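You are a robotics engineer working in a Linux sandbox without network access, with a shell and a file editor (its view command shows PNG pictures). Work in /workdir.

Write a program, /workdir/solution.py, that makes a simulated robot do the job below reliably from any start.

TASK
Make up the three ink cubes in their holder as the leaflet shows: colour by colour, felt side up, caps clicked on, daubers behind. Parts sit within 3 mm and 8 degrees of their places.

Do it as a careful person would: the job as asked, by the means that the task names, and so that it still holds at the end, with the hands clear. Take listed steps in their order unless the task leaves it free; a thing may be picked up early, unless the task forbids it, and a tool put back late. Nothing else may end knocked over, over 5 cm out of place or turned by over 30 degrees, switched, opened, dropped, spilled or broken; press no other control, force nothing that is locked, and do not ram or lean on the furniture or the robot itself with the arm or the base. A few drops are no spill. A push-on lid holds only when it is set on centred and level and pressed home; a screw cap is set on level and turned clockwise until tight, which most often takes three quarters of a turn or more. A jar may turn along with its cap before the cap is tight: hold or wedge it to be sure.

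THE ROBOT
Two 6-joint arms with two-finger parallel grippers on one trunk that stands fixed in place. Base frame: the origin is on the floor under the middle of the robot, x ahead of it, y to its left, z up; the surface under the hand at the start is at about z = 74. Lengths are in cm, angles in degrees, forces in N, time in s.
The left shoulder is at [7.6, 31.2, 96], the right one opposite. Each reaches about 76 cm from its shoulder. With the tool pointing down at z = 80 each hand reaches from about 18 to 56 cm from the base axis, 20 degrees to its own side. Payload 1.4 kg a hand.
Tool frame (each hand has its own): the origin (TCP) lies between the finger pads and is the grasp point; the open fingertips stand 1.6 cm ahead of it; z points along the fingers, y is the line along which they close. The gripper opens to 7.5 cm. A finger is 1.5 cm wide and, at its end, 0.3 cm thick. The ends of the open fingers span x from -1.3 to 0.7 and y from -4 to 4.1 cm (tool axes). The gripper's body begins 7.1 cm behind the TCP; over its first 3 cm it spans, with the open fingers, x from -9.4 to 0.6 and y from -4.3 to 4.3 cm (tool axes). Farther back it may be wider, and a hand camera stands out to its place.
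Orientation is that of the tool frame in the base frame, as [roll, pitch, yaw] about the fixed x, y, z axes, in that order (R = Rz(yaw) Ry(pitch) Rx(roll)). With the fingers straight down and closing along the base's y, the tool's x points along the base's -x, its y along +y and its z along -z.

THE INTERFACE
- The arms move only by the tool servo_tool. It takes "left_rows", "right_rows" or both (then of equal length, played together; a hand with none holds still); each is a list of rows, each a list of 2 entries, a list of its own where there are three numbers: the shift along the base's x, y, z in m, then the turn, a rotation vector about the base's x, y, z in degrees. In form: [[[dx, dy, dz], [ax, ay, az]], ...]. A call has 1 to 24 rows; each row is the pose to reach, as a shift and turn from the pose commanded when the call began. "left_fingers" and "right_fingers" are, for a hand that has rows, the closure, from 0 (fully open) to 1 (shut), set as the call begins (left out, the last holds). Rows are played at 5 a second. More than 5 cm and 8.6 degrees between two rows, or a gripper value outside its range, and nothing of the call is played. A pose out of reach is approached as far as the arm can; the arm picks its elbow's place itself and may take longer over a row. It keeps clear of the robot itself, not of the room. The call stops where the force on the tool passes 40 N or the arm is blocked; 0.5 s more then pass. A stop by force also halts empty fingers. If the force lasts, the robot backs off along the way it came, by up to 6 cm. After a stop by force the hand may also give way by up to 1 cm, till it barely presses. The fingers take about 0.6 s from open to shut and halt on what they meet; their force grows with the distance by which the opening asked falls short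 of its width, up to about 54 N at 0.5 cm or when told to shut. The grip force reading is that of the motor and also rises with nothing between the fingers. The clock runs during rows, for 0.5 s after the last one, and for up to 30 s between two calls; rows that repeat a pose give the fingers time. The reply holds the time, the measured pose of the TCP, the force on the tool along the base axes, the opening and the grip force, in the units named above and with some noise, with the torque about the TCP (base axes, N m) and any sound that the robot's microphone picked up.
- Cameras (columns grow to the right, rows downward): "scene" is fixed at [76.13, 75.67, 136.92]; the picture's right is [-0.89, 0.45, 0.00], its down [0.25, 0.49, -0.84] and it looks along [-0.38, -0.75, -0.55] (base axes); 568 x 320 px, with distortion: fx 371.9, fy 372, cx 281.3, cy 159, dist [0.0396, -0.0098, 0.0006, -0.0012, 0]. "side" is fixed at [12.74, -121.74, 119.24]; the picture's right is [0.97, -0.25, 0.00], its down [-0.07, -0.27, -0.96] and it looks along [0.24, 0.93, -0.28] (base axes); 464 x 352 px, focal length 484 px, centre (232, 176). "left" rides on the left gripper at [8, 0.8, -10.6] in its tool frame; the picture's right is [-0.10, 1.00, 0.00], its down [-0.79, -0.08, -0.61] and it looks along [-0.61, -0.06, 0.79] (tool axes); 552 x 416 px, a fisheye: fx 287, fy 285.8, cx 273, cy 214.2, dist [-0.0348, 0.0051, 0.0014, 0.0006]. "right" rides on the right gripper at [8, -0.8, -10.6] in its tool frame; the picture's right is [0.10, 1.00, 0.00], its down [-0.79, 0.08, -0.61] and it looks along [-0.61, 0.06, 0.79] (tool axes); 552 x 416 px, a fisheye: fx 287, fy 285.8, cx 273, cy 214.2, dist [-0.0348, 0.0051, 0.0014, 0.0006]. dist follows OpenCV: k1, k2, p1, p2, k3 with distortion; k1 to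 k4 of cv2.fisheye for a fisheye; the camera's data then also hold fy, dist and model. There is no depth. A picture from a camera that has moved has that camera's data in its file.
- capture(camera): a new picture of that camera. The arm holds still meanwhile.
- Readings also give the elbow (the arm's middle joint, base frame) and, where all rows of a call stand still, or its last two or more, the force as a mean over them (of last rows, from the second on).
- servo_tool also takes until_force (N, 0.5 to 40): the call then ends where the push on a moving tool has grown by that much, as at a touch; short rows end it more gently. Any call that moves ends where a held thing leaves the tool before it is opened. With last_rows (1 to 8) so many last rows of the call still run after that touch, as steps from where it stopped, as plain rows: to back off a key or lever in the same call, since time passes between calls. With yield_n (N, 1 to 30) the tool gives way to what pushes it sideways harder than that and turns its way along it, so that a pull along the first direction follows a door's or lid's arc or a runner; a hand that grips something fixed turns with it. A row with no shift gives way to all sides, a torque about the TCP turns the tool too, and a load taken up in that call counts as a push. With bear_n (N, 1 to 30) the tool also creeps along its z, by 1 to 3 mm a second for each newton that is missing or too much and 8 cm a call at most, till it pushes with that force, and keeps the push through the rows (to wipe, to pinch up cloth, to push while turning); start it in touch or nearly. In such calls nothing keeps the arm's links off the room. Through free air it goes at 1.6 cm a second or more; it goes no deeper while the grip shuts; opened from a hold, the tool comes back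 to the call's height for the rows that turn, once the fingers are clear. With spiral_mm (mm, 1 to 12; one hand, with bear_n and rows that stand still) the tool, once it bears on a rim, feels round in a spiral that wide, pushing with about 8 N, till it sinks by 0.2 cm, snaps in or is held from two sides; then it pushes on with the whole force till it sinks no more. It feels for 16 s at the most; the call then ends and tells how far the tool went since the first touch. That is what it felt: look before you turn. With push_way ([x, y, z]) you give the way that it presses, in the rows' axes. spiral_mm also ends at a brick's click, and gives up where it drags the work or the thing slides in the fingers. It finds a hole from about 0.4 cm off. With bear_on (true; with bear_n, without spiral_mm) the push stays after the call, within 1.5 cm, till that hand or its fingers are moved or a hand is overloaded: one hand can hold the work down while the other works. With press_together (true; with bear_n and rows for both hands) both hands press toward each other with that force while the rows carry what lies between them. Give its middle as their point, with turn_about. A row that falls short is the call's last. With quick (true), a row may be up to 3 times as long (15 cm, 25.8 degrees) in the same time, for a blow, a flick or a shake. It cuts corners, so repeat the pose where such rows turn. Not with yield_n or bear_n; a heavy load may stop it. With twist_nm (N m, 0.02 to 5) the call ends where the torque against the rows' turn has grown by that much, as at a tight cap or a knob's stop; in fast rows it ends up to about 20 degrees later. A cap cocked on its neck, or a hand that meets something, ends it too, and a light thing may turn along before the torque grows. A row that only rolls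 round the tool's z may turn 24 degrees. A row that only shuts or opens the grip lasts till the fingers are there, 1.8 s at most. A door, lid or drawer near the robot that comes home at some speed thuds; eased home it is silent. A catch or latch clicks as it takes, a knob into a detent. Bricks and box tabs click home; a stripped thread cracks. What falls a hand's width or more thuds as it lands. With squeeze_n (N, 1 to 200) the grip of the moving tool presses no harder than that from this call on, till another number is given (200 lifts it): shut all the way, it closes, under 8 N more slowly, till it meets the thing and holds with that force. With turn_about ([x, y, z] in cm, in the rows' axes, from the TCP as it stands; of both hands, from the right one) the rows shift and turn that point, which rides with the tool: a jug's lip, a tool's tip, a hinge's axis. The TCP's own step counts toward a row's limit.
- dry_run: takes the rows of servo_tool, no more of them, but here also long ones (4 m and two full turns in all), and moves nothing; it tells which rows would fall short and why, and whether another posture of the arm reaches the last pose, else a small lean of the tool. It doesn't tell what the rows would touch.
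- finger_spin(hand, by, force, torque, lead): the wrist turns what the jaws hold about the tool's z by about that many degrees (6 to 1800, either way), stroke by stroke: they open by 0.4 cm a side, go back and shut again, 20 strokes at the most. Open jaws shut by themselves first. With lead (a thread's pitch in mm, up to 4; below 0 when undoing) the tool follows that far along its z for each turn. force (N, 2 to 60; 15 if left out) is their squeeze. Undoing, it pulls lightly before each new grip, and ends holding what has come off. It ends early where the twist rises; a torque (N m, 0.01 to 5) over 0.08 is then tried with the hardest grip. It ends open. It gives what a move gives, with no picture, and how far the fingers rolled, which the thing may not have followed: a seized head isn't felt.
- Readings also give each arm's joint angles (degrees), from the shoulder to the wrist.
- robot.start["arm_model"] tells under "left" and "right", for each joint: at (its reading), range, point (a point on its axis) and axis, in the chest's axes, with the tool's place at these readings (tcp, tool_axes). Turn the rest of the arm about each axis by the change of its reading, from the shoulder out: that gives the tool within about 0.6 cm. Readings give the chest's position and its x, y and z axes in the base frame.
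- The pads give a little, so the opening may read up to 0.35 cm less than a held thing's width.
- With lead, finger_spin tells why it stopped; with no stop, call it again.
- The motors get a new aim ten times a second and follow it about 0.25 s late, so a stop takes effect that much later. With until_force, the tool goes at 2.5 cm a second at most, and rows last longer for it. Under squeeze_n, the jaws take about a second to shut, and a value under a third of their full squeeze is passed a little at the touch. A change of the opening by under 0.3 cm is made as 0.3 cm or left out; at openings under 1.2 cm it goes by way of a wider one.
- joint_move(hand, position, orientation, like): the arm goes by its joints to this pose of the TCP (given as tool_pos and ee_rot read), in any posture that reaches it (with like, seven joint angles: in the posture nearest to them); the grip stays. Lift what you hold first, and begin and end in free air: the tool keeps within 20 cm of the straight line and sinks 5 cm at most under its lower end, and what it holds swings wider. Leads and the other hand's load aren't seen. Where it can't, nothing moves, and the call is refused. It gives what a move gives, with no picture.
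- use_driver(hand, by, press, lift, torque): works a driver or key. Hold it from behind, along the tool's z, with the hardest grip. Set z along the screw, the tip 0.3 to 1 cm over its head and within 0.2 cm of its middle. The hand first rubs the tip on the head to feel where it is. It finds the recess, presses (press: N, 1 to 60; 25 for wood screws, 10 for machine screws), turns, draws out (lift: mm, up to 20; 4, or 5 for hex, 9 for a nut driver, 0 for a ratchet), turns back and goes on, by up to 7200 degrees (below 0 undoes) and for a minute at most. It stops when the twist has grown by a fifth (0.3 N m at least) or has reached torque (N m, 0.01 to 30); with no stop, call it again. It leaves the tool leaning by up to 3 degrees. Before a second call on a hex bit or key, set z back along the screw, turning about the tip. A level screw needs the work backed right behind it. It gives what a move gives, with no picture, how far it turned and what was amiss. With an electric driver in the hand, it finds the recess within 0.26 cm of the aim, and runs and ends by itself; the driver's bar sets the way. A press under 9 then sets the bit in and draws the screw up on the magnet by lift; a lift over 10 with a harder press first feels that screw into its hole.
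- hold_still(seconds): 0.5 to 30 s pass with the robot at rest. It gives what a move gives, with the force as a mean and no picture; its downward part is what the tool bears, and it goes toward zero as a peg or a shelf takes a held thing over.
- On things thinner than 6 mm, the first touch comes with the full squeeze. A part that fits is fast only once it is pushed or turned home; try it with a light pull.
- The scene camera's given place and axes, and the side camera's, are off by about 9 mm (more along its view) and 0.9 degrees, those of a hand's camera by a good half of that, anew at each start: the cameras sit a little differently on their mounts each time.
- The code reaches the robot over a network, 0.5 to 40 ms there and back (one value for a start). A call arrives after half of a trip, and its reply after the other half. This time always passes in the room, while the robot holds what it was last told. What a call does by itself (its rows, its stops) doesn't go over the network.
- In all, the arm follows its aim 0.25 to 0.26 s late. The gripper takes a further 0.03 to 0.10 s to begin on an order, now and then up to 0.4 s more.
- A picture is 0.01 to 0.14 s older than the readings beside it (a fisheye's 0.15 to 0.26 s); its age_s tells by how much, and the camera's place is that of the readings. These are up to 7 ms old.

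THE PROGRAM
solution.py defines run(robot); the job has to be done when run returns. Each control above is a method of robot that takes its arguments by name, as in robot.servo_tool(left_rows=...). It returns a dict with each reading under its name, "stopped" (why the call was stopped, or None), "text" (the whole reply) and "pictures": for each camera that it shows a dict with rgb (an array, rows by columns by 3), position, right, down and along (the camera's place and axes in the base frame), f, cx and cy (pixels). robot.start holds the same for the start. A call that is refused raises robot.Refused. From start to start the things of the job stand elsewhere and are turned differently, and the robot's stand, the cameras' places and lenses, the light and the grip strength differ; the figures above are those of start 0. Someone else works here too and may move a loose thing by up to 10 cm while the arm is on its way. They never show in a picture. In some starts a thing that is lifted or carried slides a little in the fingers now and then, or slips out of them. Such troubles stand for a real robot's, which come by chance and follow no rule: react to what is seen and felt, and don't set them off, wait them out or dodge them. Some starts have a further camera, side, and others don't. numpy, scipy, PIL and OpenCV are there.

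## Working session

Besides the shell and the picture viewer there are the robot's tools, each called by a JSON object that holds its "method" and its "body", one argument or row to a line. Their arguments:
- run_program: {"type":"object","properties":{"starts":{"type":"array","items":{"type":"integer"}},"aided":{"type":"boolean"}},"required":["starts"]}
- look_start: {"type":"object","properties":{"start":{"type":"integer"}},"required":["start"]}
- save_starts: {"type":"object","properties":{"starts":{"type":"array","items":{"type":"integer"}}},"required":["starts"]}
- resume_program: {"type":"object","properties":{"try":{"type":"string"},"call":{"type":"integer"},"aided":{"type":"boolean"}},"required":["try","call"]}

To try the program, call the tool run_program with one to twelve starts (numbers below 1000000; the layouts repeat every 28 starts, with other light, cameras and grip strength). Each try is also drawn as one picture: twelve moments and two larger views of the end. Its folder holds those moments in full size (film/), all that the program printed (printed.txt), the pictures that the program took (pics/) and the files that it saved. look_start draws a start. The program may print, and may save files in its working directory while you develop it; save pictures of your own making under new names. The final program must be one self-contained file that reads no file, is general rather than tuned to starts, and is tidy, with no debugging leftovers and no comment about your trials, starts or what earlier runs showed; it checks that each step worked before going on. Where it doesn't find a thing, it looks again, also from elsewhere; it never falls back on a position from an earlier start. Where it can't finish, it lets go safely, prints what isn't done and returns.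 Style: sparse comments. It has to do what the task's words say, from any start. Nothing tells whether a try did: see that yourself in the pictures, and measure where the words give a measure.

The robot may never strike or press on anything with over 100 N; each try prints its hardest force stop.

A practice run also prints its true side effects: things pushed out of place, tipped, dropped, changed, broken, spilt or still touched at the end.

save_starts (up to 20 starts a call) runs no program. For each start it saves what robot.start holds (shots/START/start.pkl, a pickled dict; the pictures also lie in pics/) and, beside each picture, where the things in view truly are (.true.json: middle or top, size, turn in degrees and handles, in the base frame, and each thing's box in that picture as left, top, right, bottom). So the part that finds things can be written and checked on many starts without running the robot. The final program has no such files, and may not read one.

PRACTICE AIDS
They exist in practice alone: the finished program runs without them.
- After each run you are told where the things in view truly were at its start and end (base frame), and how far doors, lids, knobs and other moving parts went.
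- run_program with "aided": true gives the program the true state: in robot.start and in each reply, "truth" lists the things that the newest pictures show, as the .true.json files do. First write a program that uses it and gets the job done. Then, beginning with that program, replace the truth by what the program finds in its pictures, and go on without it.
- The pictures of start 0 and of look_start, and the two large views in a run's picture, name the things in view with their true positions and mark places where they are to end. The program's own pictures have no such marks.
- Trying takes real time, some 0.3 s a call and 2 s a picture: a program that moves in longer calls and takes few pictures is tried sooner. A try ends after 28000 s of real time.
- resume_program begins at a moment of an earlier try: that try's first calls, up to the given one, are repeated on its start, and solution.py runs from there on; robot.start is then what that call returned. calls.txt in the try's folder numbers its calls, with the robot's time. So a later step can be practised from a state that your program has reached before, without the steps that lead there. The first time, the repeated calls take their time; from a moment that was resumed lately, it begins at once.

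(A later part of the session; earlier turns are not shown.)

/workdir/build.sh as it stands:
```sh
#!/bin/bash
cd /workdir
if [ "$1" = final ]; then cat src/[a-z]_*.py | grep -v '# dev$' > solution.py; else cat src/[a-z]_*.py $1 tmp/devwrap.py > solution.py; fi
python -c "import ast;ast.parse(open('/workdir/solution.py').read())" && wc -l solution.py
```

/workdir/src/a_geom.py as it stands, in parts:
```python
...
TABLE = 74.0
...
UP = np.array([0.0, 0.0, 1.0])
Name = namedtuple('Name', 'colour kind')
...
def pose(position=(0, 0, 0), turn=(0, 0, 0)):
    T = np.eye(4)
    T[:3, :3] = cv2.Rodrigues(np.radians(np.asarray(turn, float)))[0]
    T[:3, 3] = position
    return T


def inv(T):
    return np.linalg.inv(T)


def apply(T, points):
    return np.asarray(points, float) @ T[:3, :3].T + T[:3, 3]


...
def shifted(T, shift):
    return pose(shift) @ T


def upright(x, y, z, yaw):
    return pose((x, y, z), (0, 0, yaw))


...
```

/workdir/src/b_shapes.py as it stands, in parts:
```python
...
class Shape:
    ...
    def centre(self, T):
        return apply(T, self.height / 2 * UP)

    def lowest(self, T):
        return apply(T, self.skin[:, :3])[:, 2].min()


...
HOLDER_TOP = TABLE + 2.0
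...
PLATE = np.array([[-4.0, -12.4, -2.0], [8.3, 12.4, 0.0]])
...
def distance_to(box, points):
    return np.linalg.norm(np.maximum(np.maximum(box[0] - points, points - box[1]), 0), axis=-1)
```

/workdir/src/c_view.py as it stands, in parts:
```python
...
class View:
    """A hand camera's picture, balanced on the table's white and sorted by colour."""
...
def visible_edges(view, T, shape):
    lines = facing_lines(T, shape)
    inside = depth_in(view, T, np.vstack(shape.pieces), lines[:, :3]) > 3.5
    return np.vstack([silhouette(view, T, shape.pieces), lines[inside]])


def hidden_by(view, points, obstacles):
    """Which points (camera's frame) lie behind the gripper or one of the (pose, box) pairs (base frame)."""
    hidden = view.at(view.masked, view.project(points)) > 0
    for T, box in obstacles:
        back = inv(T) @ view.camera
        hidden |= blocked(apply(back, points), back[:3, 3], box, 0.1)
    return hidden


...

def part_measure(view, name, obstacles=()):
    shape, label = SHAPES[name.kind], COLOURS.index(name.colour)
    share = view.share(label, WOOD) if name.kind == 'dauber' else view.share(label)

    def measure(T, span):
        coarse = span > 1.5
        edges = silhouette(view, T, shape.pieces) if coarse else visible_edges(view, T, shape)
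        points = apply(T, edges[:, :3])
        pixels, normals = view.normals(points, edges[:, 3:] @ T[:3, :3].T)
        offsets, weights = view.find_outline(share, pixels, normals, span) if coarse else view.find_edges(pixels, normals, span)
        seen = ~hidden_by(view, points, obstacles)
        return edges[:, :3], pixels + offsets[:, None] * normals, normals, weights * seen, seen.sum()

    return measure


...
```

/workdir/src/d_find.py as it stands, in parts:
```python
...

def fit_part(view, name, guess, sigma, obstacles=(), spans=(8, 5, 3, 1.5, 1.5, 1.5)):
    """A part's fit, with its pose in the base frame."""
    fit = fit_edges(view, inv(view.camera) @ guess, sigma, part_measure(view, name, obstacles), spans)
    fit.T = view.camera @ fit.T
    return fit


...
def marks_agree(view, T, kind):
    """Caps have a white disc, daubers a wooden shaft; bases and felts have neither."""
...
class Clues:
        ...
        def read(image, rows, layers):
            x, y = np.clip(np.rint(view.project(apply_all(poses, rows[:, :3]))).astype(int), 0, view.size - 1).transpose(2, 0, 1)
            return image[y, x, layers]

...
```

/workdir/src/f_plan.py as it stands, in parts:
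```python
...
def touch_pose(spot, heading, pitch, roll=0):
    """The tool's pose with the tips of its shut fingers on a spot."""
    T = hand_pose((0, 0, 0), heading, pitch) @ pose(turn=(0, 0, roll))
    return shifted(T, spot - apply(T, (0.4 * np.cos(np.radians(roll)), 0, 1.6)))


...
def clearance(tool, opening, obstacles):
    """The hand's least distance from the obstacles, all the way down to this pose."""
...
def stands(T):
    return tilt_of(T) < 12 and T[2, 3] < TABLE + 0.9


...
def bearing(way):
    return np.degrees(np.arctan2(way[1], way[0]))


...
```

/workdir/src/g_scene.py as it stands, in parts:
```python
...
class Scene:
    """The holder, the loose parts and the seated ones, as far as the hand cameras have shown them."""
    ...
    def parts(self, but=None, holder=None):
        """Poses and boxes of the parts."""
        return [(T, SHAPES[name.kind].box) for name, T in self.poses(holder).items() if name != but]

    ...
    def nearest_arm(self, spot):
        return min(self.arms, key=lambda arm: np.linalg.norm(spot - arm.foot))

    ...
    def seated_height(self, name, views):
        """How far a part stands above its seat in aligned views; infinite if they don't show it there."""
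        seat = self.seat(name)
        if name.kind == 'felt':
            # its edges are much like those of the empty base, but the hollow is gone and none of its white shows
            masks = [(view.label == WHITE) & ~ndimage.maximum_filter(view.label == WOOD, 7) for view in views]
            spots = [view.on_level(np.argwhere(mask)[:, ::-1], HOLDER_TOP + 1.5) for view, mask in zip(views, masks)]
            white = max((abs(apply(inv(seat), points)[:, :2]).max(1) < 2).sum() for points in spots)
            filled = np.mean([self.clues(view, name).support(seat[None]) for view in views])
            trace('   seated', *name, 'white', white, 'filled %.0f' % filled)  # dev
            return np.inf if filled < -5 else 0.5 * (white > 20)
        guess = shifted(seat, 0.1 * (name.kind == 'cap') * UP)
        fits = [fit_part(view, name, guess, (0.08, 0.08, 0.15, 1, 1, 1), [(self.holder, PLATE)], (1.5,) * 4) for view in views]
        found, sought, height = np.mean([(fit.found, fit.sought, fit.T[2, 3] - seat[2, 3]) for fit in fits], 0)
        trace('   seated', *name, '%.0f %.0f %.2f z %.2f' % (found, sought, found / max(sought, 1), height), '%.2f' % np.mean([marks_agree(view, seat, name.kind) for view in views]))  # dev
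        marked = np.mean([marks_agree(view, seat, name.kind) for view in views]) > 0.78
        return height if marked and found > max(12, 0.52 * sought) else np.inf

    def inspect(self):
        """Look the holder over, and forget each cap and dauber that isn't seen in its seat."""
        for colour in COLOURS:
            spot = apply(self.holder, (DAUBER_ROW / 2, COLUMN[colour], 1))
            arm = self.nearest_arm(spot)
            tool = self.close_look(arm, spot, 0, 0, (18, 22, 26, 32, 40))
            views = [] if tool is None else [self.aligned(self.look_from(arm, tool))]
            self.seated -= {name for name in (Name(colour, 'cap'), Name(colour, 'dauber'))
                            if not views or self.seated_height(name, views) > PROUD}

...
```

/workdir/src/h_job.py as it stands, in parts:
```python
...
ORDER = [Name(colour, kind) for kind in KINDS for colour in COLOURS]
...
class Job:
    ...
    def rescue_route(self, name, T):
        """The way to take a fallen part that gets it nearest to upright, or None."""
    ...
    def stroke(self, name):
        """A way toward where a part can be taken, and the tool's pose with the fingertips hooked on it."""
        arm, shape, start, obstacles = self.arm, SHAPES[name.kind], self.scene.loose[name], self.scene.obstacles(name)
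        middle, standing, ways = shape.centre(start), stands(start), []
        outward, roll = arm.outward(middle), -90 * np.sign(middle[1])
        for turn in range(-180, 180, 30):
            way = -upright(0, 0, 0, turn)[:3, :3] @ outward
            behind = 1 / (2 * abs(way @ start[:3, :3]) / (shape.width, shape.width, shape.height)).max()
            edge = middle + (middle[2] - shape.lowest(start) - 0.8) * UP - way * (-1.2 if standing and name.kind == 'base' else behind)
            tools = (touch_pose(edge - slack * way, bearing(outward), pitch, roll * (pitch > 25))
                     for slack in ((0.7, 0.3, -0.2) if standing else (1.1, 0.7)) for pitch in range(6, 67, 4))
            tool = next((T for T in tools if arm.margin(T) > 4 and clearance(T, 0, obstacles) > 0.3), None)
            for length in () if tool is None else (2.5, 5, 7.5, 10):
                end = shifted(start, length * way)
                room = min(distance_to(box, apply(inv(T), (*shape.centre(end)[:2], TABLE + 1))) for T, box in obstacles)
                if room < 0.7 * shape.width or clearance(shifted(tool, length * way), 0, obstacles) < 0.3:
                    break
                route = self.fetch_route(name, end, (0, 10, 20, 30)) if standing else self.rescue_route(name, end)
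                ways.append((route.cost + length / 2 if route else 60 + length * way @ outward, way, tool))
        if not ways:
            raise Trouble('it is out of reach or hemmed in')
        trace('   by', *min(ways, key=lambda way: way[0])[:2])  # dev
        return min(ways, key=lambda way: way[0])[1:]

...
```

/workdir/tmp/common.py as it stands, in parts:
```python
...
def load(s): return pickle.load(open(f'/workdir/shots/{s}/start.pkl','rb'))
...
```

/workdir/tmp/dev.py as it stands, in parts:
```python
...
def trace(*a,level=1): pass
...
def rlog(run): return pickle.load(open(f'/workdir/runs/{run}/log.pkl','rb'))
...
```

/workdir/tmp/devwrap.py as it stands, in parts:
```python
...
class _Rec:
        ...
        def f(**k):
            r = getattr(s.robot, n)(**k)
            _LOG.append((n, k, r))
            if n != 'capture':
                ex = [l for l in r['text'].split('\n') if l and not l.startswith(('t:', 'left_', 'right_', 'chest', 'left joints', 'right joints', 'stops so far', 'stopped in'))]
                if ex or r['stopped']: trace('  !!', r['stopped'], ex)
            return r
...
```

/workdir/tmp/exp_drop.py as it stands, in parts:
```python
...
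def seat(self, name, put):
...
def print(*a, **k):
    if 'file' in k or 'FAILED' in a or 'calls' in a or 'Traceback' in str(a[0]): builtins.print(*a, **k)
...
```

View /workdir/tmp/a.png

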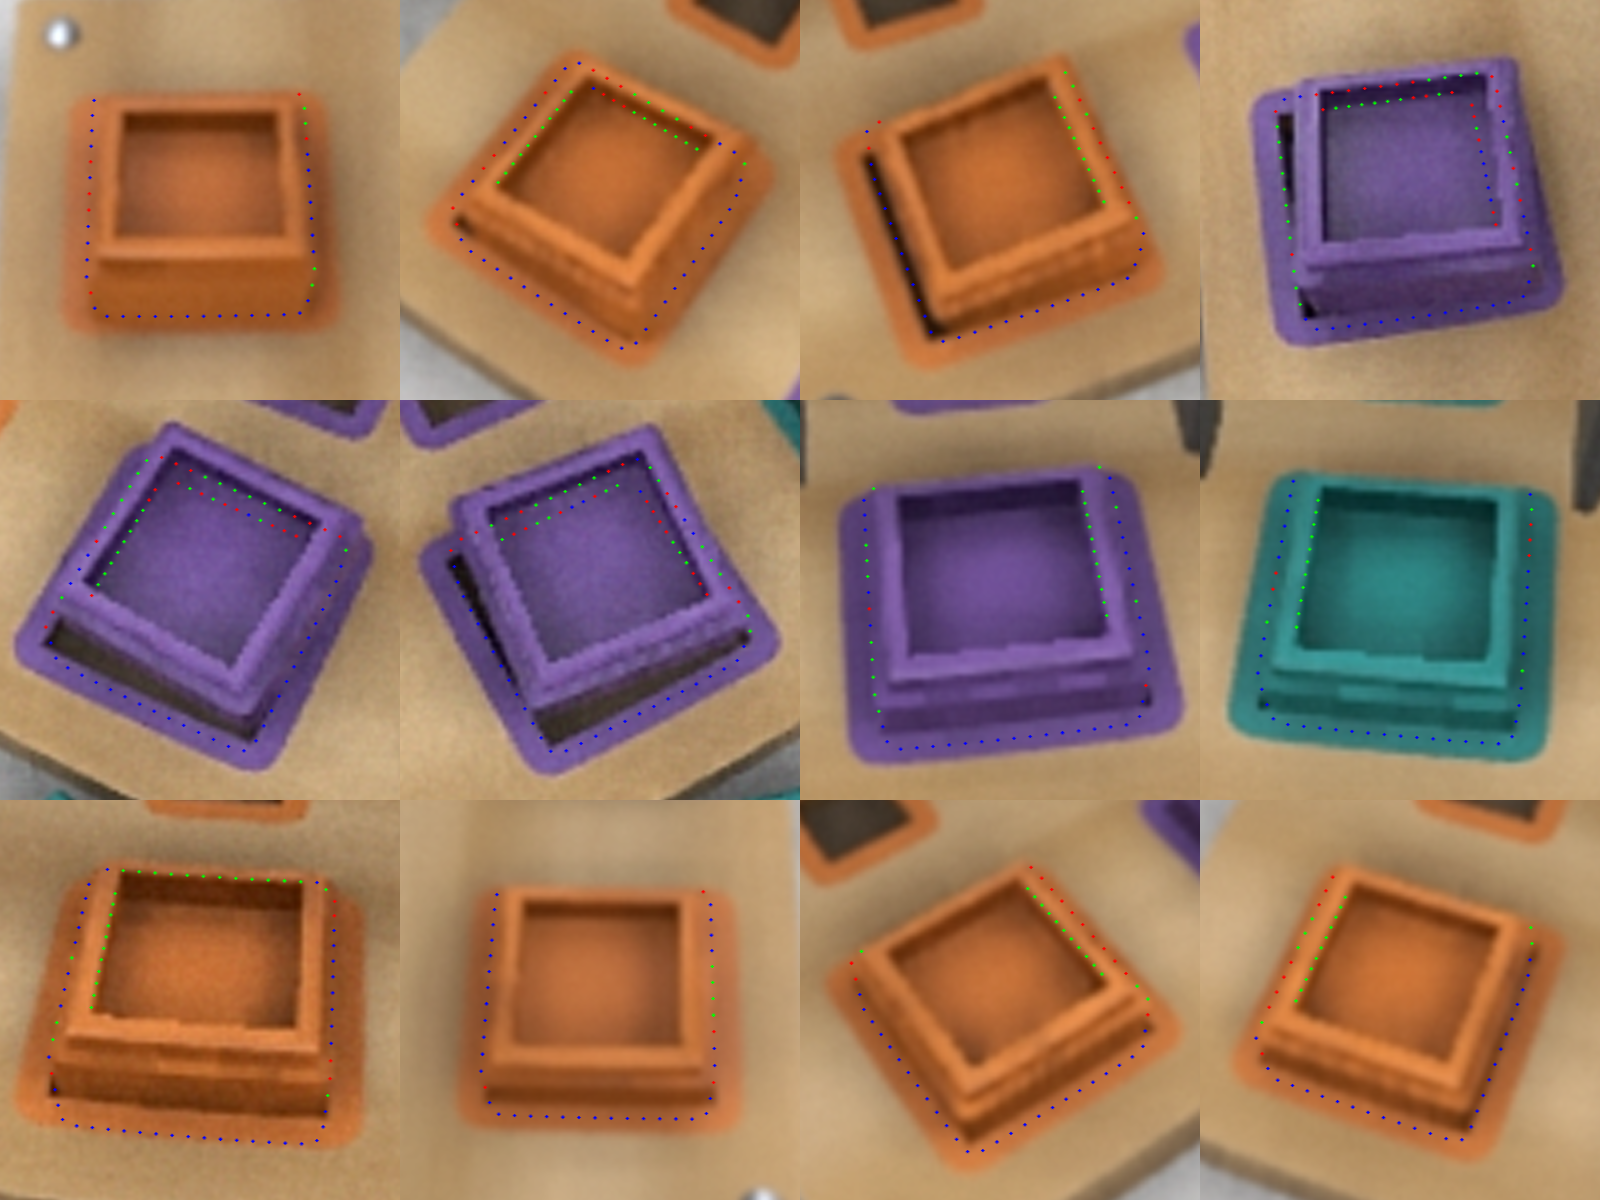

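```bash
cd /workdir; python - <<'E'
p='src/c_view.py'; s=open(p).read()
s=s.replace("def part_measure(view, name, obstacles=()):","def part_measure(view, name, obstacles=(), sharp_edges=visible_edges):")
s=s.replace("if coarse else visible_edges(view, T, shape)","if coarse else sharp_edges(view, T, shape)")
s=s.replace('''def hidden_by(view''','''def all_lines(view, T, shape):
    return shape.lines[:, :6]


def hidden_by(view''')
open(p,'w').write(s)
p='src/d_find.py'; s=open(p).read()
s=s.replace("spans=(8, 5, 3, 1.5, 1.5, 1.5)):","spans=(8, 5, 3, 1.5, 1.5, 1.5), sharp_edges=visible_edges):")
s=s.replace("part_measure(view, name, obstacles), spans)","part_measure(view, name, obstacles, sharp_edges), spans)")
open(p,'w').write(s)
E
cd tmp; cat > bt.py <<'E'
from dev import *
B=pickle.load(open('bds.pkl','rb')); R=[]
for b in B:
    sc=Scene([]); sc.holder=b['holder']; name=Name(*b['name']); S=sc.seat(name); V=[View(p,c) for p,c in b['pics']]
    fits=[fit_part(v,name,S,(0.06,0.06,0.1,.7,.7,.7),(),(1.5,)*4,all_lines) for v in V]
    R.append((np.mean([f.share for f in fits]),b['ins'],b['tag'],[round(float(f.share),2) for f in fits],np.mean([f.sought for f in fits]),np.mean([f.T[2,3]-S[2,3] for f in fits]),np.mean([marks_agree(v,S,'base') for v in V]),b['t'] and b['t']['tilt']))
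for r in sorted(R,key=lambda r:r[0]): print('%.2f'%r[0],'IN' if r[1] else '--',r[2],r[3],'%.0f z %.2f m %.2f'%r[4:7],r[7])
E
python bt.py
```

```text
0.20 -- ds208 [0.23, 0.32, 0.05] 44 z -0.04 m 1.00 0
0.23 -- 030_start21_116 [0.41, 0.18, 0.11] 44 z -0.03 m 0.97 0
0.25 -- 030_start8_144 [0.11, 0.25, 0.39] 44 z 0.03 m 0.57 0
0.27 -- ds175 [0.34, 0.32, 0.14] 44 z 0.04 m 1.00 0
0.30 -- 029_start4_178 [0.11, 0.61, 0.18] 44 z -0.06 m 0.50 0
0.31 -- ds3 [0.36, 0.27, 0.3] 44 z 0.02 m 0.90 0
0.31 -- ds160 [0.27, 0.3, 0.36] 44 z 0.04 m 1.00 0
0.33 -- 029_start14_301 [0.34, 0.3, 0.36] 44 z 0.03 m 0.73 180
0.34 -- ds0 [0.55, 0.3, 0.18] 44 z -0.00 m 0.93 0
0.34 -- ds40 [0.34, 0.34, 0.34] 44 z 0.00 m 1.00 8
0.34 -- 028_start21_213 [0.39, 0.25, 0.39] 44 z -0.02 m 0.50 0
0.34 -- 029_start25_95 [0.32, 0.39, 0.32] 44 z 0.01 m 1.00 0
0.39 -- ds42 [0.23, 0.48, 0.45] 44 z -0.01 m 1.00 0
0.39 -- 030_start4_86 [0.39, 0.36, 0.41] 44 z 0.01 m 0.58 0
0.40 -- ds122 [0.36, 0.43, 0.41] 44 z 0.01 m 0.89 0
0.41 -- 029_start4_86 [0.59, 0.27, 0.36] 44 z 0.03 m 0.50 0
0.44 -- ds151 [0.43, 0.43, 0.45] 44 z 0.06 m 0.90 0
0.47 -- ds83 [0.45, 0.57, 0.39] 44 z 0.04 m 0.68 0
0.47 -- ds87 [0.32, 0.45, 0.64] 44 z 0.01 m 0.50 0
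0.50 -- ds172 [0.68, 0.32, 0.5] 44 z -0.02 m 1.00 8
0.51 -- 029_start17_115 [0.41, 0.55, 0.57] 44 z -0.03 m 0.50 0
0.64 -- 029_start4_262 [0.59, 0.82, 0.5] 44 z 0.00 m 0.50 0
0.64 -- 029_start17_296 [0.52, 0.64, 0.77] 44 z 0.03 m 1.00 12
0.66 -- ds93 [0.84, 0.55, 0.59] 44 z 0.09 m 1.00 12
0.67 -- 030_start14_97 [0.86, 0.61, 0.55] 44 z 0.14 m 1.00 11
0.75 IN 028_start6_rel84 [0.75] 44 z 0.03 m 1.00 None
0.84 IN 028_start5_rel128 [0.84] 44 z 0.14 m 1.00 None
0.84 IN 028_start7_rel90 [0.84] 44 z 0.07 m 1.00 None
0.89 IN 028_start9_rel84 [0.89] 44 z 0.11 m 1.00 None
0.93 IN 028_start3_rel75 [0.93] 44 z 0.06 m 1.00 None
0.93 IN 028_start9_rel113 [0.93] 44 z 0.07 m 1.00 None
0.98 IN ds157 [0.93, 1.0, 1.0] 44 z 0.08 m 1.00 0
0.99 IN ds207 [0.98, 1.0, 1.0] 44 z 0.06 m 1.00 0
0.99 IN ds210 [0.98, 1.0, 1.0] 44 z 0.07 m 1.00 0
0.99 IN 029_start25_288 [0.98, 1.0, 1.0] 44 z 0.07 m 1.00 0
1.00 IN ds153 [1.0, 1.0, 1.0] 44 z 0.07 m 1.00 0
1.00 IN ds155 [1.0, 1.0, 1.0] 44 z 0.07 m 1.00 0
1.00 IN ds162 [1.0, 1.0, 1.0] 44 z 0.07 m 1.00 0
1.00 IN ds164 [1.0, 1.0, 1.0] 44 z 0.08 m 1.00 0
1.00 IN ds166 [1.0, 1.0, 1.0] 44 z 0.08 m 1.00 0
1.00 IN ds171 [1.0, 1.0, 1.0] 44 z 0.07 m 1.00 0
1.00 IN ds174 [1.0, 1.0, 1.0] 44 z 0.08 m 1.00 0
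1.00 IN ds205 [1.0, 1.0, 1.0] 44 z 0.05 m 1.00 0
1.00 IN 028_start21_rel111 [1.0] 44 z 0.06 m 1.00 None
1.00 IN 028_start21_rel169 [1.0] 44 z 0.09 m 1.00 None
1.00 IN 028_start3_rel98 [1.0] 44 z 0.04 m 1.00 None
1.00 IN 028_start3_rel158 [1.0] 44 z 0.06 m 1.00 None
1.00 IN 028_start5_104 [1.0, 1.0, 1.0] 44 z 0.06 m 1.00 0
1.00 IN 028_start5_rel90 [1.0] 44 z 0.05 m 1.00 None
1.00 IN 028_start5_rel151 [1.0] 44 z 0.08 m 1.00 None
1.00 IN 028_start6_rel110 [1.0] 44 z 0.06 m 1.00 None
1.00 IN 028_start6_rel141 [1.0] 44 z 0.05 m 1.00 None
1.00 IN 028_start7_rel198 [1.0] 44 z 0.04 m 1.00 None
1.00 IN 028_start7_rel225 [1.0] 44 z 0.09 m 1.00 None
1.00 IN 028_start9_rel139 [1.0] 44 z 0.08 m 1.00 None
1.00 IN 029_start17_177 [1.0, 1.0, 1.0] 44 z 0.04 m 1.00 0
1.00 IN 029_start17_266 [1.0, 1.0, 1.0] 44 z 0.07 m 1.00 0
1.00 IN 029_start4_148 [1.0, 1.0, 1.0] 44 z 0.11 m 1.00 0
1.00 IN 030_start21_272 [1.0, 1.0, 1.0] 44 z 0.09 m 1.00 0
1.00 IN 030_start8_252 [1.0, 1.0, 1.0] 44 z 0.07 m 1.00 0
```

```bash
cd /workdir; python - <<'E'
p='src/g_scene.py'; s=open(p).read()
a=s.index("        guess = shifted(seat, 0.1 * (name.kind == 'cap') * UP)"); b=s.index("    def inspect(self):")
s=s[:a]+'''        # of a base, only the rim of its hollow stands out against the painted frame
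        edges, least = (all_lines, 0.8) if name.kind == 'base' else (visible_edges, 0.48)
        guess = shifted(seat, 0.1 * (name.kind == 'cap') * UP)
        fits = [fit_part(view, name, guess, (0.08, 0.08, 0.15, 1, 1, 1), [(self.holder, PLATE)], (1.5,) * 4, edges) for view in views]
        found, sought, height = np.mean([(fit.found, fit.sought, fit.T[2, 3] - seat[2, 3]) for fit in fits], 0)
        trace('   seated', *name, '%.0f %.0f %.2f z %.2f' % (found, sought, found / max(sought, 1), height))  # dev
        return height if found > least * max(sought, 28) else np.inf

'''+s[b:]
open(p,'w').write(s)
p='src/h_job.py'; s=open(p).read()
s=s.replace("""        middle, standing, ways = shape.centre(start), stands(start), []
        outward, roll = arm.outward(middle), -90 * np.sign(middle[1])
""","""        middle, low, standing, ways = shape.centre(start), shape.lowest(start), stands(start), []
        outward, roll = arm.outward(middle), -90 * np.sign(middle[1])
        walls = self.scene.parts(name) if low > TABLE + 1 else obstacles

        def room(shift):
            return min((distance_to(box, apply(inv(T), np.r_[middle[:2], low + 1] + shift)) for T, box in walls), default=np.inf)

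""")
s=s.replace("(middle[2] - shape.lowest(start) - 0.8)","(middle[2] - low - 0.8)")
s=s.replace("""                end = shifted(start, length * way)
                room = min(distance_to(box, apply(inv(T), (*shape.centre(end)[:2], TABLE + 1))) for T, box in obstacles)
                if room < 0.7 * shape.width or clearance(shifted(tool, length * way), 0, obstacles) < 0.3:
                    break
""","""                cramped = room(length * way) < min(0.7 * shape.width, room(0) - 0.4)
                if cramped or clearance(shifted(tool, length * way), 0, obstacles) < 0.3:
                    break
                end = shifted(start, length * way)
""")
open(p,'w').write(s)
E
cd tmp; sed -i 's/(0.06,0.06,0.1,.7,.7,.7),()/(0.08,0.08,0.15,1,1,1),[(sc.holder,PLATE)]/' bt.py; python bt.py | sed -n 18,36p
cat > cov.py <<'E'
from dev import *
import time
L=rlog('029_start14')
class R:
    start=L[0][2]
job=Job(R()); sc=job.scene; sc.holder=sc.plate=upright(46.8,0,HOLDER_TOP,0)
name=Name('purple','dauber'); sc.seated={n for n in ORDER if n.kind!='dauber'}|{Name('teal','dauber')}
for x,y,yaws in ((49.9,-7.7,(90,270)),(49.9,0,(90,270)),(49.9,7,(90,270)),(49.9,-4,(90,270)),(47,-3.75,(0,180)),(48.5,3.75,(0,180)),(48.4,-11,(38,218)),(43.7,0,(90,270)),(52,3,(0,45,90,135)),(51,-3,(30,60,120))):
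    out=[]; t0=time.process_time()
    for yaw in yaws:
        T=upright(x,y,HOLDER_TOP+1.05,yaw)@pose(turn=(0,90,0))@pose((0,0,-2.4)); sc.loose={name:T}
        r=job.rescue_route(name,T)
        if r: out.append('%4.0f'%r.cost); continue
        job.arm=sc.nearest_arm(T[:3,3])
        try: w,tool=job.stroke(name); out.append('n%03d'%(bearing(w)%360))
        except Trouble: out.append('  --')
    print((x,y),' '.join(out),'%.0fs'%(time.process_time()-t0))
E
python cov.py
```

```text
0.47 -- ds83 [0.48, 0.55, 0.39] 44 z 0.05 m 0.68 0
0.48 -- ds87 [0.34, 0.45, 0.66] 44 z 0.02 m 0.50 0
0.52 -- ds172 [0.68, 0.32, 0.55] 44 z -0.04 m 1.00 8
0.52 -- 029_start17_115 [0.41, 0.57, 0.57] 44 z -0.04 m 0.50 0
0.64 -- 029_start4_262 [0.59, 0.82, 0.52] 44 z 0.00 m 0.50 0
0.67 -- 029_start17_296 [0.59, 0.64, 0.8] 44 z 0.06 m 1.00 12
0.73 -- ds93 [0.89, 0.57, 0.73] 44 z 0.16 m 1.00 12
0.76 -- 030_start14_97 [0.91, 0.77, 0.59] 44 z 0.22 m 1.00 11
0.77 IN 028_start6_rel84 [0.77] 44 z 0.03 m 1.00 None
0.80 IN 028_start7_rel90 [0.8] 44 z 0.09 m 1.00 None
0.93 IN 028_start3_rel75 [0.93] 44 z 0.08 m 1.00 None
0.95 IN 028_start9_rel84 [0.95] 44 z 0.12 m 1.00 None
0.95 IN 028_start9_rel113 [0.95] 44 z 0.08 m 1.00 None
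0.98 IN ds157 [0.93, 1.0, 1.0] 44 z 0.10 m 1.00 0
0.99 IN 029_start25_288 [0.98, 1.0, 1.0] 44 z 0.10 m 1.00 0
1.00 IN ds153 [1.0, 1.0, 1.0] 44 z 0.08 m 1.00 0
1.00 IN ds155 [1.0, 1.0, 1.0] 44 z 0.10 m 1.00 0
1.00 IN ds162 [1.0, 1.0, 1.0] 44 z 0.10 m 1.00 0
1.00 IN ds164 [1.0, 1.0, 1.0] 44 z 0.10 m 1.00 0
(49.9, -7.7)   --   -- 0s
(49.9, 0) n094 n265 1s
(49.9, 7) n092 n092 2s
(49.9, -4)    7    9 0s
(47, -3.75) n182 n182 2s
(48.5, 3.75) n358 n358 2s
(48.4, -11) n204 n204 2s
(43.7, 0)   --   -- 0s
(52, 3)    9    9    7    8 0s
(51, -3)   12   13    7 0s
```

```bash
cd /workdir; python - <<'E'
p='src/g_scene.py'; s=open(p).read()
s=s.replace("(all_lines, 0.8)","(all_lines, 0.85)")
open(p,'w').write(s)
p='src/h_job.py'; s=open(p).read()
s=s.replace("""            tools = (touch_pose(edge - slack * way, bearing(outward), pitch, roll * (pitch > 25))
                     for slack in ((0.7, 0.3, -0.2) if standing else (1.1, 0.7)) for pitch in range(6, 67, 4))
""","""            tools = (touch_pose(edge - slack * way, bearing(outward), pitch, roll * (pitch > 25) + spin)
                     for spin in spins for slack in slacks for pitch in range(6, 67, 4))
""")
s=s.replace("""        walls = self.scene.parts(name) if low > TABLE + 1 else obstacles
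""","""        slacks, spins = ((0.7, 0.3, -0.2), (0,)) if standing else ((1.1, 0.7), (0, 50, -50, 95, -95))
        walls = self.scene.parts(name) if low > TABLE + 1 else obstacles
""")
open(p,'w').write(s)
E
cd tmp; python cov.py; cd ..; sed -i 's/^DOUBT = .*/DOUBT = 0.15/' tmp/exp_drop.py; ./build.sh tmp/exp_drop.py
```

```text
(49.9, -7.7)   --   -- 1s
(49.9, 0) n094 n265 1s
(49.9, 7) n092 n092 3s
(49.9, -4)    7    9 0s
(47, -3.75) n182 n182 2s
(48.5, 3.75) n358 n358 2s
(48.4, -11) n204 n204 2s
(43.7, 0)   --   -- 1s
(52, 3)    9    9    7    8 0s
(51, -3)   12   13    7 0s
1876 solution.py
```

{"method": "run_program", "body": {
  "starts": [4,8,24,10,16],
  "aided": true
}}

```text
start 4: the program ran to its end; ended at 1914 s after 970 calls; force stops 0; side effects: none; picture: runs/031_start4/film.png
truly, at the start (base frame, cm): orange cube base middle [31.4, 3.0, 75.0], turned -74.0 degrees; orange felt insert middle [62.3, -20.0, 74.7], turned -44.0 degrees; orange ink dauber middle [51.7, 31.2, 76.4], turned -70.0 degrees; purple cube base middle [30.9, 25.9, 75.0], turned 85.0 degrees; purple felt insert middle [57.8, -2.4, 74.7], turned 159.0 degrees; purple ink dauber middle [48.0, -31.7, 76.4], turned -58.0 degrees; teal cube base middle [60.7, 17.1, 75.0], turned -36.0 degrees; teal felt insert middle [43.8, -23.4, 74.7], turned 105.0 degrees; teal ink dauber middle [56.2, -7.2, 76.4], turned -113.0 degrees; orange cube cap middle [51.8, 22.1, 74.8], turned -91.0 degrees; purple cube cap middle [48.9, -17.7, 74.8], turned -78.0 degrees; teal cube cap middle [63.7, 30.3, 74.8], turned -109.0 degrees
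truly, at the end (base frame, cm): orange cube base middle [46.8, 7.5, 76.3], turned 0.0 degrees; orange felt insert middle [46.9, 7.4, 77.4], turned -90.0 degrees; orange ink dauber middle [52.6, 7.5, 77.7], turned 127.0 degrees; purple cube base middle [46.8, -0.1, 76.3], turned 90.0 degrees; purple felt insert middle [46.8, 0.0, 77.4], turned 90.0 degrees; purple ink dauber middle [52.6, 0.0, 77.7], turned 112.0 degrees; teal cube base middle [46.8, -7.5, 76.3], turned 0.0 degrees; teal felt insert middle [46.8, -7.5, 77.4], turned 90.0 degrees; teal ink dauber middle [52.6, -7.5, 77.7], turned 113.0 degrees; orange cube cap middle [46.8, 7.5, 77.7], turned -90.0 degrees; purple cube cap middle [46.8, -0.1, 77.7], turned -90.0 degrees; teal cube cap middle [46.8, -7.5, 77.7], turned 180.0 degrees
calls 971 pics 246 cpu 100

start 8: the program ran to its end; ended at 1565 s after 784 calls; force stops 0; side effects: none; picture: runs/031_start8/film.png
truly, at the start (base frame, cm): orange cube base middle [47.8, -39.4, 75.0], turned -4.0 degrees; orange felt insert middle [41.0, -3.9, 74.7], turned -165.0 degrees; orange ink dauber middle [53.2, 29.0, 76.4], turned -124.0 degrees; purple cube base middle [44.5, 20.6, 75.0], turned 49.0 degrees; purple felt insert middle [60.0, 1.8, 74.7], turned 153.0 degrees; purple ink dauber middle [35.3, -18.4, 76.4], turned 64.0 degrees; teal cube base middle [31.6, 22.4, 75.0], turned 90.0 degrees; teal felt insert middle [54.4, -17.4, 74.7], turned -94.0 degrees; teal ink dauber middle [61.9, -5.1, 76.4], turned -96.0 degrees; orange cube cap middle [39.7, 31.3, 74.8], turned 66.0 degrees; purple cube cap middle [41.7, -21.9, 74.8], turned -53.0 degrees; teal cube cap middle [64.8, 21.3, 74.8], turned -118.0 degrees
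truly, at the end (base frame, cm): orange cube base middle [46.8, 7.4, 76.3], turned 0.0 degrees; orange felt insert middle [46.9, 7.4, 77.4], turned 0.0 degrees; orange ink dauber middle [53.2, 29.0, 76.4], turned -124.0 degrees; purple cube base middle [46.8, 0.0, 76.3], turned 90.0 degrees; purple felt insert middle [46.8, 0.1, 77.4], turned 0.0 degrees; purple ink dauber middle [35.3, -18.4, 76.4], turned 64.0 degrees; teal cube base middle [46.8, -7.5, 76.3], turned -180.0 degrees; teal felt insert middle [46.7, -7.6, 77.4], turned -89.0 degrees; teal ink dauber middle [50.7, -4.4, 77.1], turned -100.0 degrees; orange cube cap middle [46.8, 7.4, 77.7], turned 90.0 degrees; purple cube cap middle [46.8, 0.0, 77.7], turned -90.0 degrees; teal cube cap middle [46.8, -7.5, 77.7], turned -90.0 degrees
FAILED teal dauber
calls 785 pics 172 cpu 80

start 24: the program ran to its end; ended at 1735 s after 881 calls; force stops 0; side effects: none; picture: runs/031_start24/film.png
truly, at the start (base frame, cm): orange cube base middle [25.3, -12.6, 75.0], turned -16.0 degrees; orange felt insert middle [54.0, -31.1, 74.7], turned -154.0 degrees; orange ink dauber middle [53.1, 30.1, 76.4], turned 9.0 degrees; purple cube base middle [62.5, 9.2, 75.0], turned -83.0 degrees; purple felt insert middle [60.4, -4.3, 74.7], turned 56.0 degrees; purple ink dauber middle [37.0, -20.9, 76.4], turned 125.0 degrees; teal cube base middle [35.9, -9.3, 75.0], turned 125.0 degrees; teal felt insert middle [35.7, 10.0, 74.7], turned 96.0 degrees; teal ink dauber middle [52.0, -11.2, 76.4], turned -69.0 degrees; orange cube cap middle [39.5, 23.7, 74.8], turned -55.0 degrees; purple cube cap middle [52.5, -19.6, 74.8], turned 24.0 degrees; teal cube cap middle [64.0, 25.8, 74.8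], turned -150.0 degrees
truly, at the end (base frame, cm): orange cube base middle [46.8, 12.5, 76.3], turned 90.0 degrees; orange felt insert middle [46.8, 12.5, 77.4], turned -90.0 degrees; orange ink dauber middle [52.5, 12.5, 77.7], turned 134.0 degrees; purple cube base middle [46.8, 5.0, 76.3], turned -90.0 degrees; purple felt insert middle [46.8, 5.0, 77.4], turned 0.0 degrees; purple ink dauber middle [52.6, 5.0, 77.7], turned -144.0 degrees; teal cube base middle [46.8, -2.5, 76.3], turned 0.0 degrees; teal felt insert middle [46.8, -2.5, 77.4], turned 0.0 degrees; teal ink dauber middle [52.6, -2.5, 77.7], turned -175.0 degrees; orange cube cap middle [46.8, 12.5, 77.7], turned 0.0 degrees; purple cube cap middle [46.8, 5.0, 77.7], turned 0.0 degrees; teal cube cap middle [46.8, -2.5, 77.7], turned 180.0 degrees
calls 882 pics 203 cpu 87

start 10: the program ran to its end; ended at 1642 s after 831 calls; force stops 0; side effects: none; picture: runs/031_start10/film.png
truly, at the start (base frame, cm): orange cube base middle [55.8, -41.8, 75.0], turned -126.0 degrees; orange felt insert middle [68.4, -30.0, 74.7], turned 72.0 degrees; orange ink dauber middle [40.6, 24.6, 76.4], turned -119.0 degrees; purple cube base middle [42.0, 15.8, 75.0], turned 154.0 degrees; purple felt insert middle [59.2, -5.6, 74.7], turned 128.0 degrees; purple ink dauber middle [43.1, -27.1, 76.4], turned -125.0 degrees; teal cube base middle [37.7, 32.7, 75.0], turned 32.0 degrees; teal felt insert middle [59.4, 1.5, 74.7], turned 92.0 degrees; teal ink dauber middle [55.0, -19.4, 76.4], turned 180.0 degrees; orange cube cap middle [58.9, 19.7, 74.8], turned -87.0 degrees; purple cube cap middle [38.8, -10.6, 74.8], turned -49.0 degrees; teal cube cap middle [68.4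, 26.3, 74.8], turned -120.0 degrees
truly, at the end (base frame, cm): orange cube base middle [46.8, 7.5, 76.3], turned -90.0 degrees; orange felt insert middle [46.7, 7.5, 77.4], turned -180.0 degrees; orange ink dauber middle [40.6, 24.6, 76.4], turned -119.0 degrees; purple cube base middle [46.8, 0.0, 76.3], turned 180.0 degrees; purple felt insert middle [46.8, 0.1, 77.4], turned 90.0 degrees; purple ink dauber middle [30.7, -5.7, 76.4], turned 26.0 degrees; teal cube base middle [46.8, -7.5, 76.3], turned 0.0 degrees; teal felt insert middle [46.8, -7.4, 77.4], turned 0.0 degrees; teal ink dauber middle [52.6, -7.6, 77.7], turned -32.0 degrees; orange cube cap middle [46.8, 7.5, 77.7], turned -90.0 degrees; purple cube cap middle [46.8, 0.0, 77.7], turned -90.0 degrees; teal cube cap middle [46.8, -7.5, 77.7], turned -90.0 degrees
FAILED purple dauber
calls 832 pics 191 cpu 91

start 16: the program ran to its end; ended at 1419 s after 733 calls; force stops 0; side effects: none; picture: runs/031_start16/film.png
truly, at the start (base frame, cm): orange cube base middle [59.9, -56.0, 75.0], turned -134.0 degrees; orange felt insert middle [50.1, -37.3, 74.7], turned -73.0 degrees; orange ink dauber middle [58.8, 1.9, 76.4], turned -97.0 degrees; purple cube base middle [34.9, -4.0, 75.0], turned 12.0 degrees; purple felt insert middle [62.0, -12.0, 74.7], turned -13.0 degrees; purple ink dauber middle [44.6, -39.8, 76.4], turned -13.0 degrees; teal cube base middle [36.2, 10.4, 75.0], turned -156.0 degrees; teal felt insert middle [58.7, -20.0, 74.7], turned -71.0 degrees; teal ink dauber middle [65.1, -21.2, 76.4], turned -103.0 degrees; orange cube cap middle [51.5, 15.5, 74.8], turned -112.0 degrees; purple cube cap middle [37.7, -31.4, 74.8], turned -104.0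 degrees; teal cube cap middle [62.1, 12.0, 74.8], turned -51.0 degrees
truly, at the end (base frame, cm): orange cube base middle [46.8, -7.6, 76.3], turned -90.0 degrees; orange felt insert middle [46.8, -7.6, 77.4], turned -90.0 degrees; orange ink dauber middle [58.8, 1.9, 76.4], turned -97.0 degrees; purple cube base middle [46.8, -15.0, 76.3], turned 0.0 degrees; purple felt insert middle [46.8, -14.9, 77.4], turned 0.0 degrees; purple ink dauber middle [44.6, -39.8, 76.4], turned -13.0 degrees; teal cube base middle [46.7, -22.5, 76.3], turned 90.0 degrees; teal felt insert middle [46.8, -22.5, 77.4], turned -90.0 degrees; teal ink dauber middle [30.7, 2.8, 75.1], turned -39.0 degrees; orange cube cap middle [46.8, -7.6, 77.7], turned -90.0 degrees; purple cube cap middle [46.8, -15.0, 77.7], turned -90.0 degrees; teal cube cap middle [46.7, -22.5, 77.7], turned -90.0 degrees
FAILED teal dauber
calls 734 pics 181 cpu 96
```

```bash
cd /workdir; for a in "8 teal.dauber" "10 purple.dauber" "16 teal.dauber"; do set -- $a; echo "== $a"; awk "/[0-9] $2\$/{f=1} f" runs/031_start$1/trace.txt | grep -v '^\.' | grep -v -E ' gap | fits |strays|holder ' | cut -c1-130 | head -42; done
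```

```text
== 8 teal.dauber
  533 teal dauber
  535   pick right [61.52 -5.56 78.08] heading 45 pitch 45 open 4.0 cost 4.0
  547   set down right [ 51.38 -28.03  78.10] heading 2 pitch 44
  558    lowered [ 52.68 -27.84  73.55] tilt 1.2
  561   pick right [ 52.30 -27.86  78.26] heading 3 pitch 25 open 4.0 cost 2.8
  587    locate [48.92 -2.27 77.50] 3 score 16 [49.77 -3.43 77.00] axis [-0.97  0.24  0.00] yaw 166
  587    TRUTH ([49.5, -3.5, 77.1], -103.0, 88) True
  587    by 7.216302666711821 [0.85 0.52 0.00]
  607    locate [49.19 -2.35 77.50] 3 score 15 [49.84 -3.42 77.00] axis [-0.98  0.19  0.00] yaw 169
  607    TRUTH ([49.6, -3.4, 77.1], -100.0, 88) True
  607    by 7.23840350674554 [1.00 0.02 0.00]
  627    locate [49.56 -2.46 77.50] 3 score 17 [50.40 -3.44 77.00] axis [-0.98  0.20  0.00] yaw 169
  627    TRUTH ([50.1, -3.5, 77.1], -101.0, 88) True
  630   rescue left [50.00 -3.36 79.06] heading -11 pitch 26 open 5.0 [-90.00  26.43   0.00]
  636   TROUBLE the grip missed
  653    locate [49.69 -2.62 77.50] 3 score 18 [50.39 -3.63 77.00] axis [-0.99  0.17  0.00] yaw 170
  653    TRUTH ([50.1, -3.6, 77.1], -101.0, 88) True
  653   rescue right [49.99 -3.57 79.06] heading -10 pitch 26 open 5.0 [-90.00  26.43   0.00]
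  658   TROUBLE the grip missed
  673    locate [49.89 -2.74 77.50] 3 score 18 [50.52 -3.63 77.00] axis [-0.99  0.13  0.00] yaw 172
  673    TRUTH ([50.3, -3.7, 77.1], -99.0, 88) True
  676   rescue left [49.97 -3.56 78.97] heading -8 pitch 38 open 5.0 [  0.00 -38.00  13.86]
  682   TROUBLE the grip missed
  699    locate [49.80 -2.91 77.50] 3 score 18 [50.53 -3.83 77.00] axis [-0.99  0.16  0.00] yaw 171
  699    TRUTH ([50.2, -3.9, 77.1], -99.0, 88) True
  702   rescue left [49.98 -3.74 78.97] heading -9 pitch 38 open 3.4 [  0.00 -38.00  13.86]
  707   !! stopped in row 6 (left hand): the held thing left the tool; the commanded pose is now the measured one []
  708   TROUBLE the grip missed
  727    locate [49.96 -3.04 77.50] 3 score 18 [50.60 -4.01 77.00] axis [-0.99  0.15  0.00] yaw 171
  727    TRUTH ([50.3, -4.0, 77.1], -99.0, 88) True
  730   rescue left [50.05 -3.93 78.97] heading -9 pitch 38 open 5.0 [  0.00 -38.00  13.86]
  737   TROUBLE the grip missed
  754    locate [50.23 -3.13 77.50] 3 score 18 [50.84 -4.17 77.00] axis [-0.99  0.16  0.00] yaw 171
  754    TRUTH ([50.6, -4.2, 77.1], -100.0, 88) True
  757   rescue left [50.22 -4.07 78.60] heading -9 pitch 44 open 5.0 [  0.00 -38.00   8.00]
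  764   TROUBLE the grip missed
  781    locate [50.37 -3.29 77.50] 3 score 17 [50.99 -4.45 77.00] axis [-0.99  0.16  0.00] yaw 171
  781    TRUTH ([50.7, -4.4, 77.1], -100.0, 88) True
  781   FAILED teal dauber
== 10 purple.dauber
  636 purple dauber
  636   pick right [ 42.87 -27.64  78.26] heading -0 pitch 25 open 4.0 cost 3.1
  664    locate [63.02  1.03 75.50] 3 score 39 [64.98  1.48 75.00] axis [-0.98 -0.17  0.00] yaw -170
  664    TRUTH ([64.8, 1.5, 75.1], -82.0, 88) True
  664    by 13.240024810467306 [-0.90  0.44  0.00]
  684    locate [61.16  3.02 75.50] 3 score 41 [63.11  3.16 75.00] axis [-0.97 -0.23  0.00] yaw -167
  684    TRUTH ([62.9, 3.2, 75.1], -77.0, 88) True
  684    by 12.421000087234178 [-0.91  0.43  0.00]
  703    locate [59.45  4.59 75.50] 3 score 42 [61.30  4.85 75.00] axis [-0.97 -0.26  0.00] yaw -165
  703    TRUTH ([61.1, 4.9, 75.1], -75.0, 88) True
  703    by 11.294869235479622 [-0.58  0.81  0.00]
  721    locate [58.29  7.32 75.50] 3 score 42 [60.14  7.61 75.00] axis [-0.96 -0.26  0.00] yaw -165
  721    TRUTH ([59.9, 7.6, 75.1], 100.0, 88) True
  721   rescue left [59.68  7.48 77.02] heading 15 pitch 32 open 5.0 [-90.00  32.29   0.00]
  726   TROUBLE the grip missed
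  739    locate [58.53  6.63 75.50] 3 score 42 [60.34  6.87 75.00] axis [-0.96 -0.27  0.00] yaw -164
  739    TRUTH ([60.2, 6.9, 75.1], -62.0, 88) True
  739   rescue left [59.88  6.74 77.02] heading 16 pitch 32 open 5.0 [-90.00  32.29   0.00]
  744   TROUBLE the grip missed
  757    locate [59.52  4.09 75.50] 3 score 43 [61.33  4.42 75.00] axis [-0.94 -0.33  0.00] yaw -160
  757    TRUTH ([61.1, 4.5, 75.1], -73.0, 88) True
  757    by 11.502882501359421 [-0.58  0.82  0.00]
  776    locate [58.24  7.00 75.50] 3 score 42 [60.05  7.37 75.00] axis [-0.95 -0.32  0.00] yaw -161
  776    TRUTH ([59.9, 7.4, 75.1], 22.0, 88) True
  776   rescue left [59.59  7.21 77.02] heading 19 pitch 32 open 5.0 [-90.00  32.29   0.00]
  781   set down left [44.10 37.53 78.22] heading 102 pitch 32
  790    lowered [43.83 40.17 74.99] tilt 90.0
  802    locate [44.89 36.06 75.50] 3 score 47 [44.41 37.76 75.00] axis [ 0.19 -0.98  0.00] yaw -79
  802    TRUTH ([44.4, 37.4, 75.1], 25.0, 88) True
  802   rescue left [44.53 37.14 76.00] heading 101 pitch 44 open 5.0 [  0.00 -38.00   8.00]
  807   set down left [30.37 -5.58 78.17] heading 49 pitch -38
  815    lowered [30.23 -5.62 74.16] tilt 8.5
  829    locate [31.73 -4.69 75.50] 3 score 30 [30.81 -5.80 76.40] axis [0.00 0.00 1.00] yaw -11
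  829    TRUTH ([30.7, -5.7, 76.4], 26.0, 0) True
  829   FAILED purple dauber
== 16 teal.dauber
  506 teal dauber
  506   pick right [ 65.04 -21.59  78.24] heading 15 pitch 30 open 4.0 cost 3.4
  531    seated teal dauber 8 29 0.28 z -0.01
  531    locate [ 51.24 -21.40  77.50] 3 score -1 [ 51.65 -22.71  77.00] axis [1.00 0.03 0.00] yaw 2
  531    TRUTH ([67.9, -11.6, 75.1], 23.0, 88) False
  570    locate [ 68.14 -13.69  75.50] 3 score 46 [ 68.16 -11.75  75.00] axis [ 0.36 -0.93  0.00] yaw -69
  570    TRUTH ([67.9, -11.6, 75.1], 23.0, 88) True
  570    by 50.00000000000031 [-0.96 -0.28  0.00]
  590    locate [ 65.68 -14.43  75.50] 3 score 49 [ 65.60 -12.54  75.00] axis [ 0.35 -0.94  0.00] yaw -69
  590    TRUTH ([65.3, -12.4, 75.1], -161.0, 88) True
  590    by 16.54898148576843 [-0.69 -0.72  0.00]
  610    locate [ 63.68 -15.86  75.50] 3 score 47 [ 63.55 -14.13  75.00] axis [ 0.27 -0.96  0.00] yaw -74
  610    TRUTH ([63.4, -13.9, 75.1], -163.0, 88) True
  610    by 53.50480947161693 [-0.70 -0.71  0.00]
  627    locate [ 61.37 -17.43  75.50] 3 score 47 [ 61.26 -15.68  75.00] axis [ 0.21 -0.98  0.00] yaw -78
  627    TRUTH ([61.2, -15.4, 75.1], -153.0, 88) True
  627    by 15.023639171696919 [-0.27 -0.96  0.00]
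  643    locate [ 60.71 -19.03  75.50] 3 score 49 [ 60.35 -17.33  75.00] axis [ 0.38 -0.93  0.00] yaw -68
  643    TRUTH ([60.2, -17.1, 75.1], -145.0, 88) True
  643    by 12.212984866648767 [-0.29 -0.96  0.00]
  659    locate [ 58.10 -20.10  75.50] 3 score 48 [ 58.05 -18.39  75.00] axis [ 0.16 -0.99  0.00] yaw -81
  659    TRUTH ([58.0, -18.1, 75.1], -156.0, 88) True
  659   rescue right [ 58.05 -18.43  76.12] heading -81 pitch -3 open 3.4 [90.00 -2.86  0.00]
  664   set down right [32.03 -2.03 78.22] heading -43 pitch -3
  673    lowered [30.32 -0.33 74.79] tilt 90.2
  685    locate [33.03 -3.36 75.50] 3 score 50 [31.87 -2.02 75.00] axis [ 0.75 -0.66  0.00] yaw -42
  685    TRUTH ([31.7, -2.0, 75.1], 35.0, 88) True
  687   rescue left [31.83 -1.99 76.12] heading -42 pitch 3 open 5.0 [90.00  3.00  0.00]
  693   set down left [31.97  1.97 78.22] heading 43 pitch 3
  702    lowered [30.32  0.14 75.00] tilt 90.1
  714    locate [33.15  2.68 75.50] 3 score 50 [32.13  1.47 75.00] axis [0.71 0.71 0.00] yaw 45
  714    TRUTH ([32.0, 1.5, 75.1], 122.0, 88) True
  714   rescue left [32.53  1.86 76.07] heading 45 pitch -38 open 5.0 [ 0.00 44.00  8.00]
  719   !! stopped in row 6 (left hand): the held thing left the tool; the commanded pose is now the measured one []
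  719   TROUBLE stopped in row 6 (left hand): the held thing left the tool; the commanded pose is now the measured one
  731    locate [31.84  4.15 75.50] 3 score 49 [30.89  2.88 75.00] axis [0.64 0.77 0.00] yaw 50
  731    TRUTH ([30.7, 2.8, 75.1], -39.0, 88) True
  731   FAILED teal dauber
```

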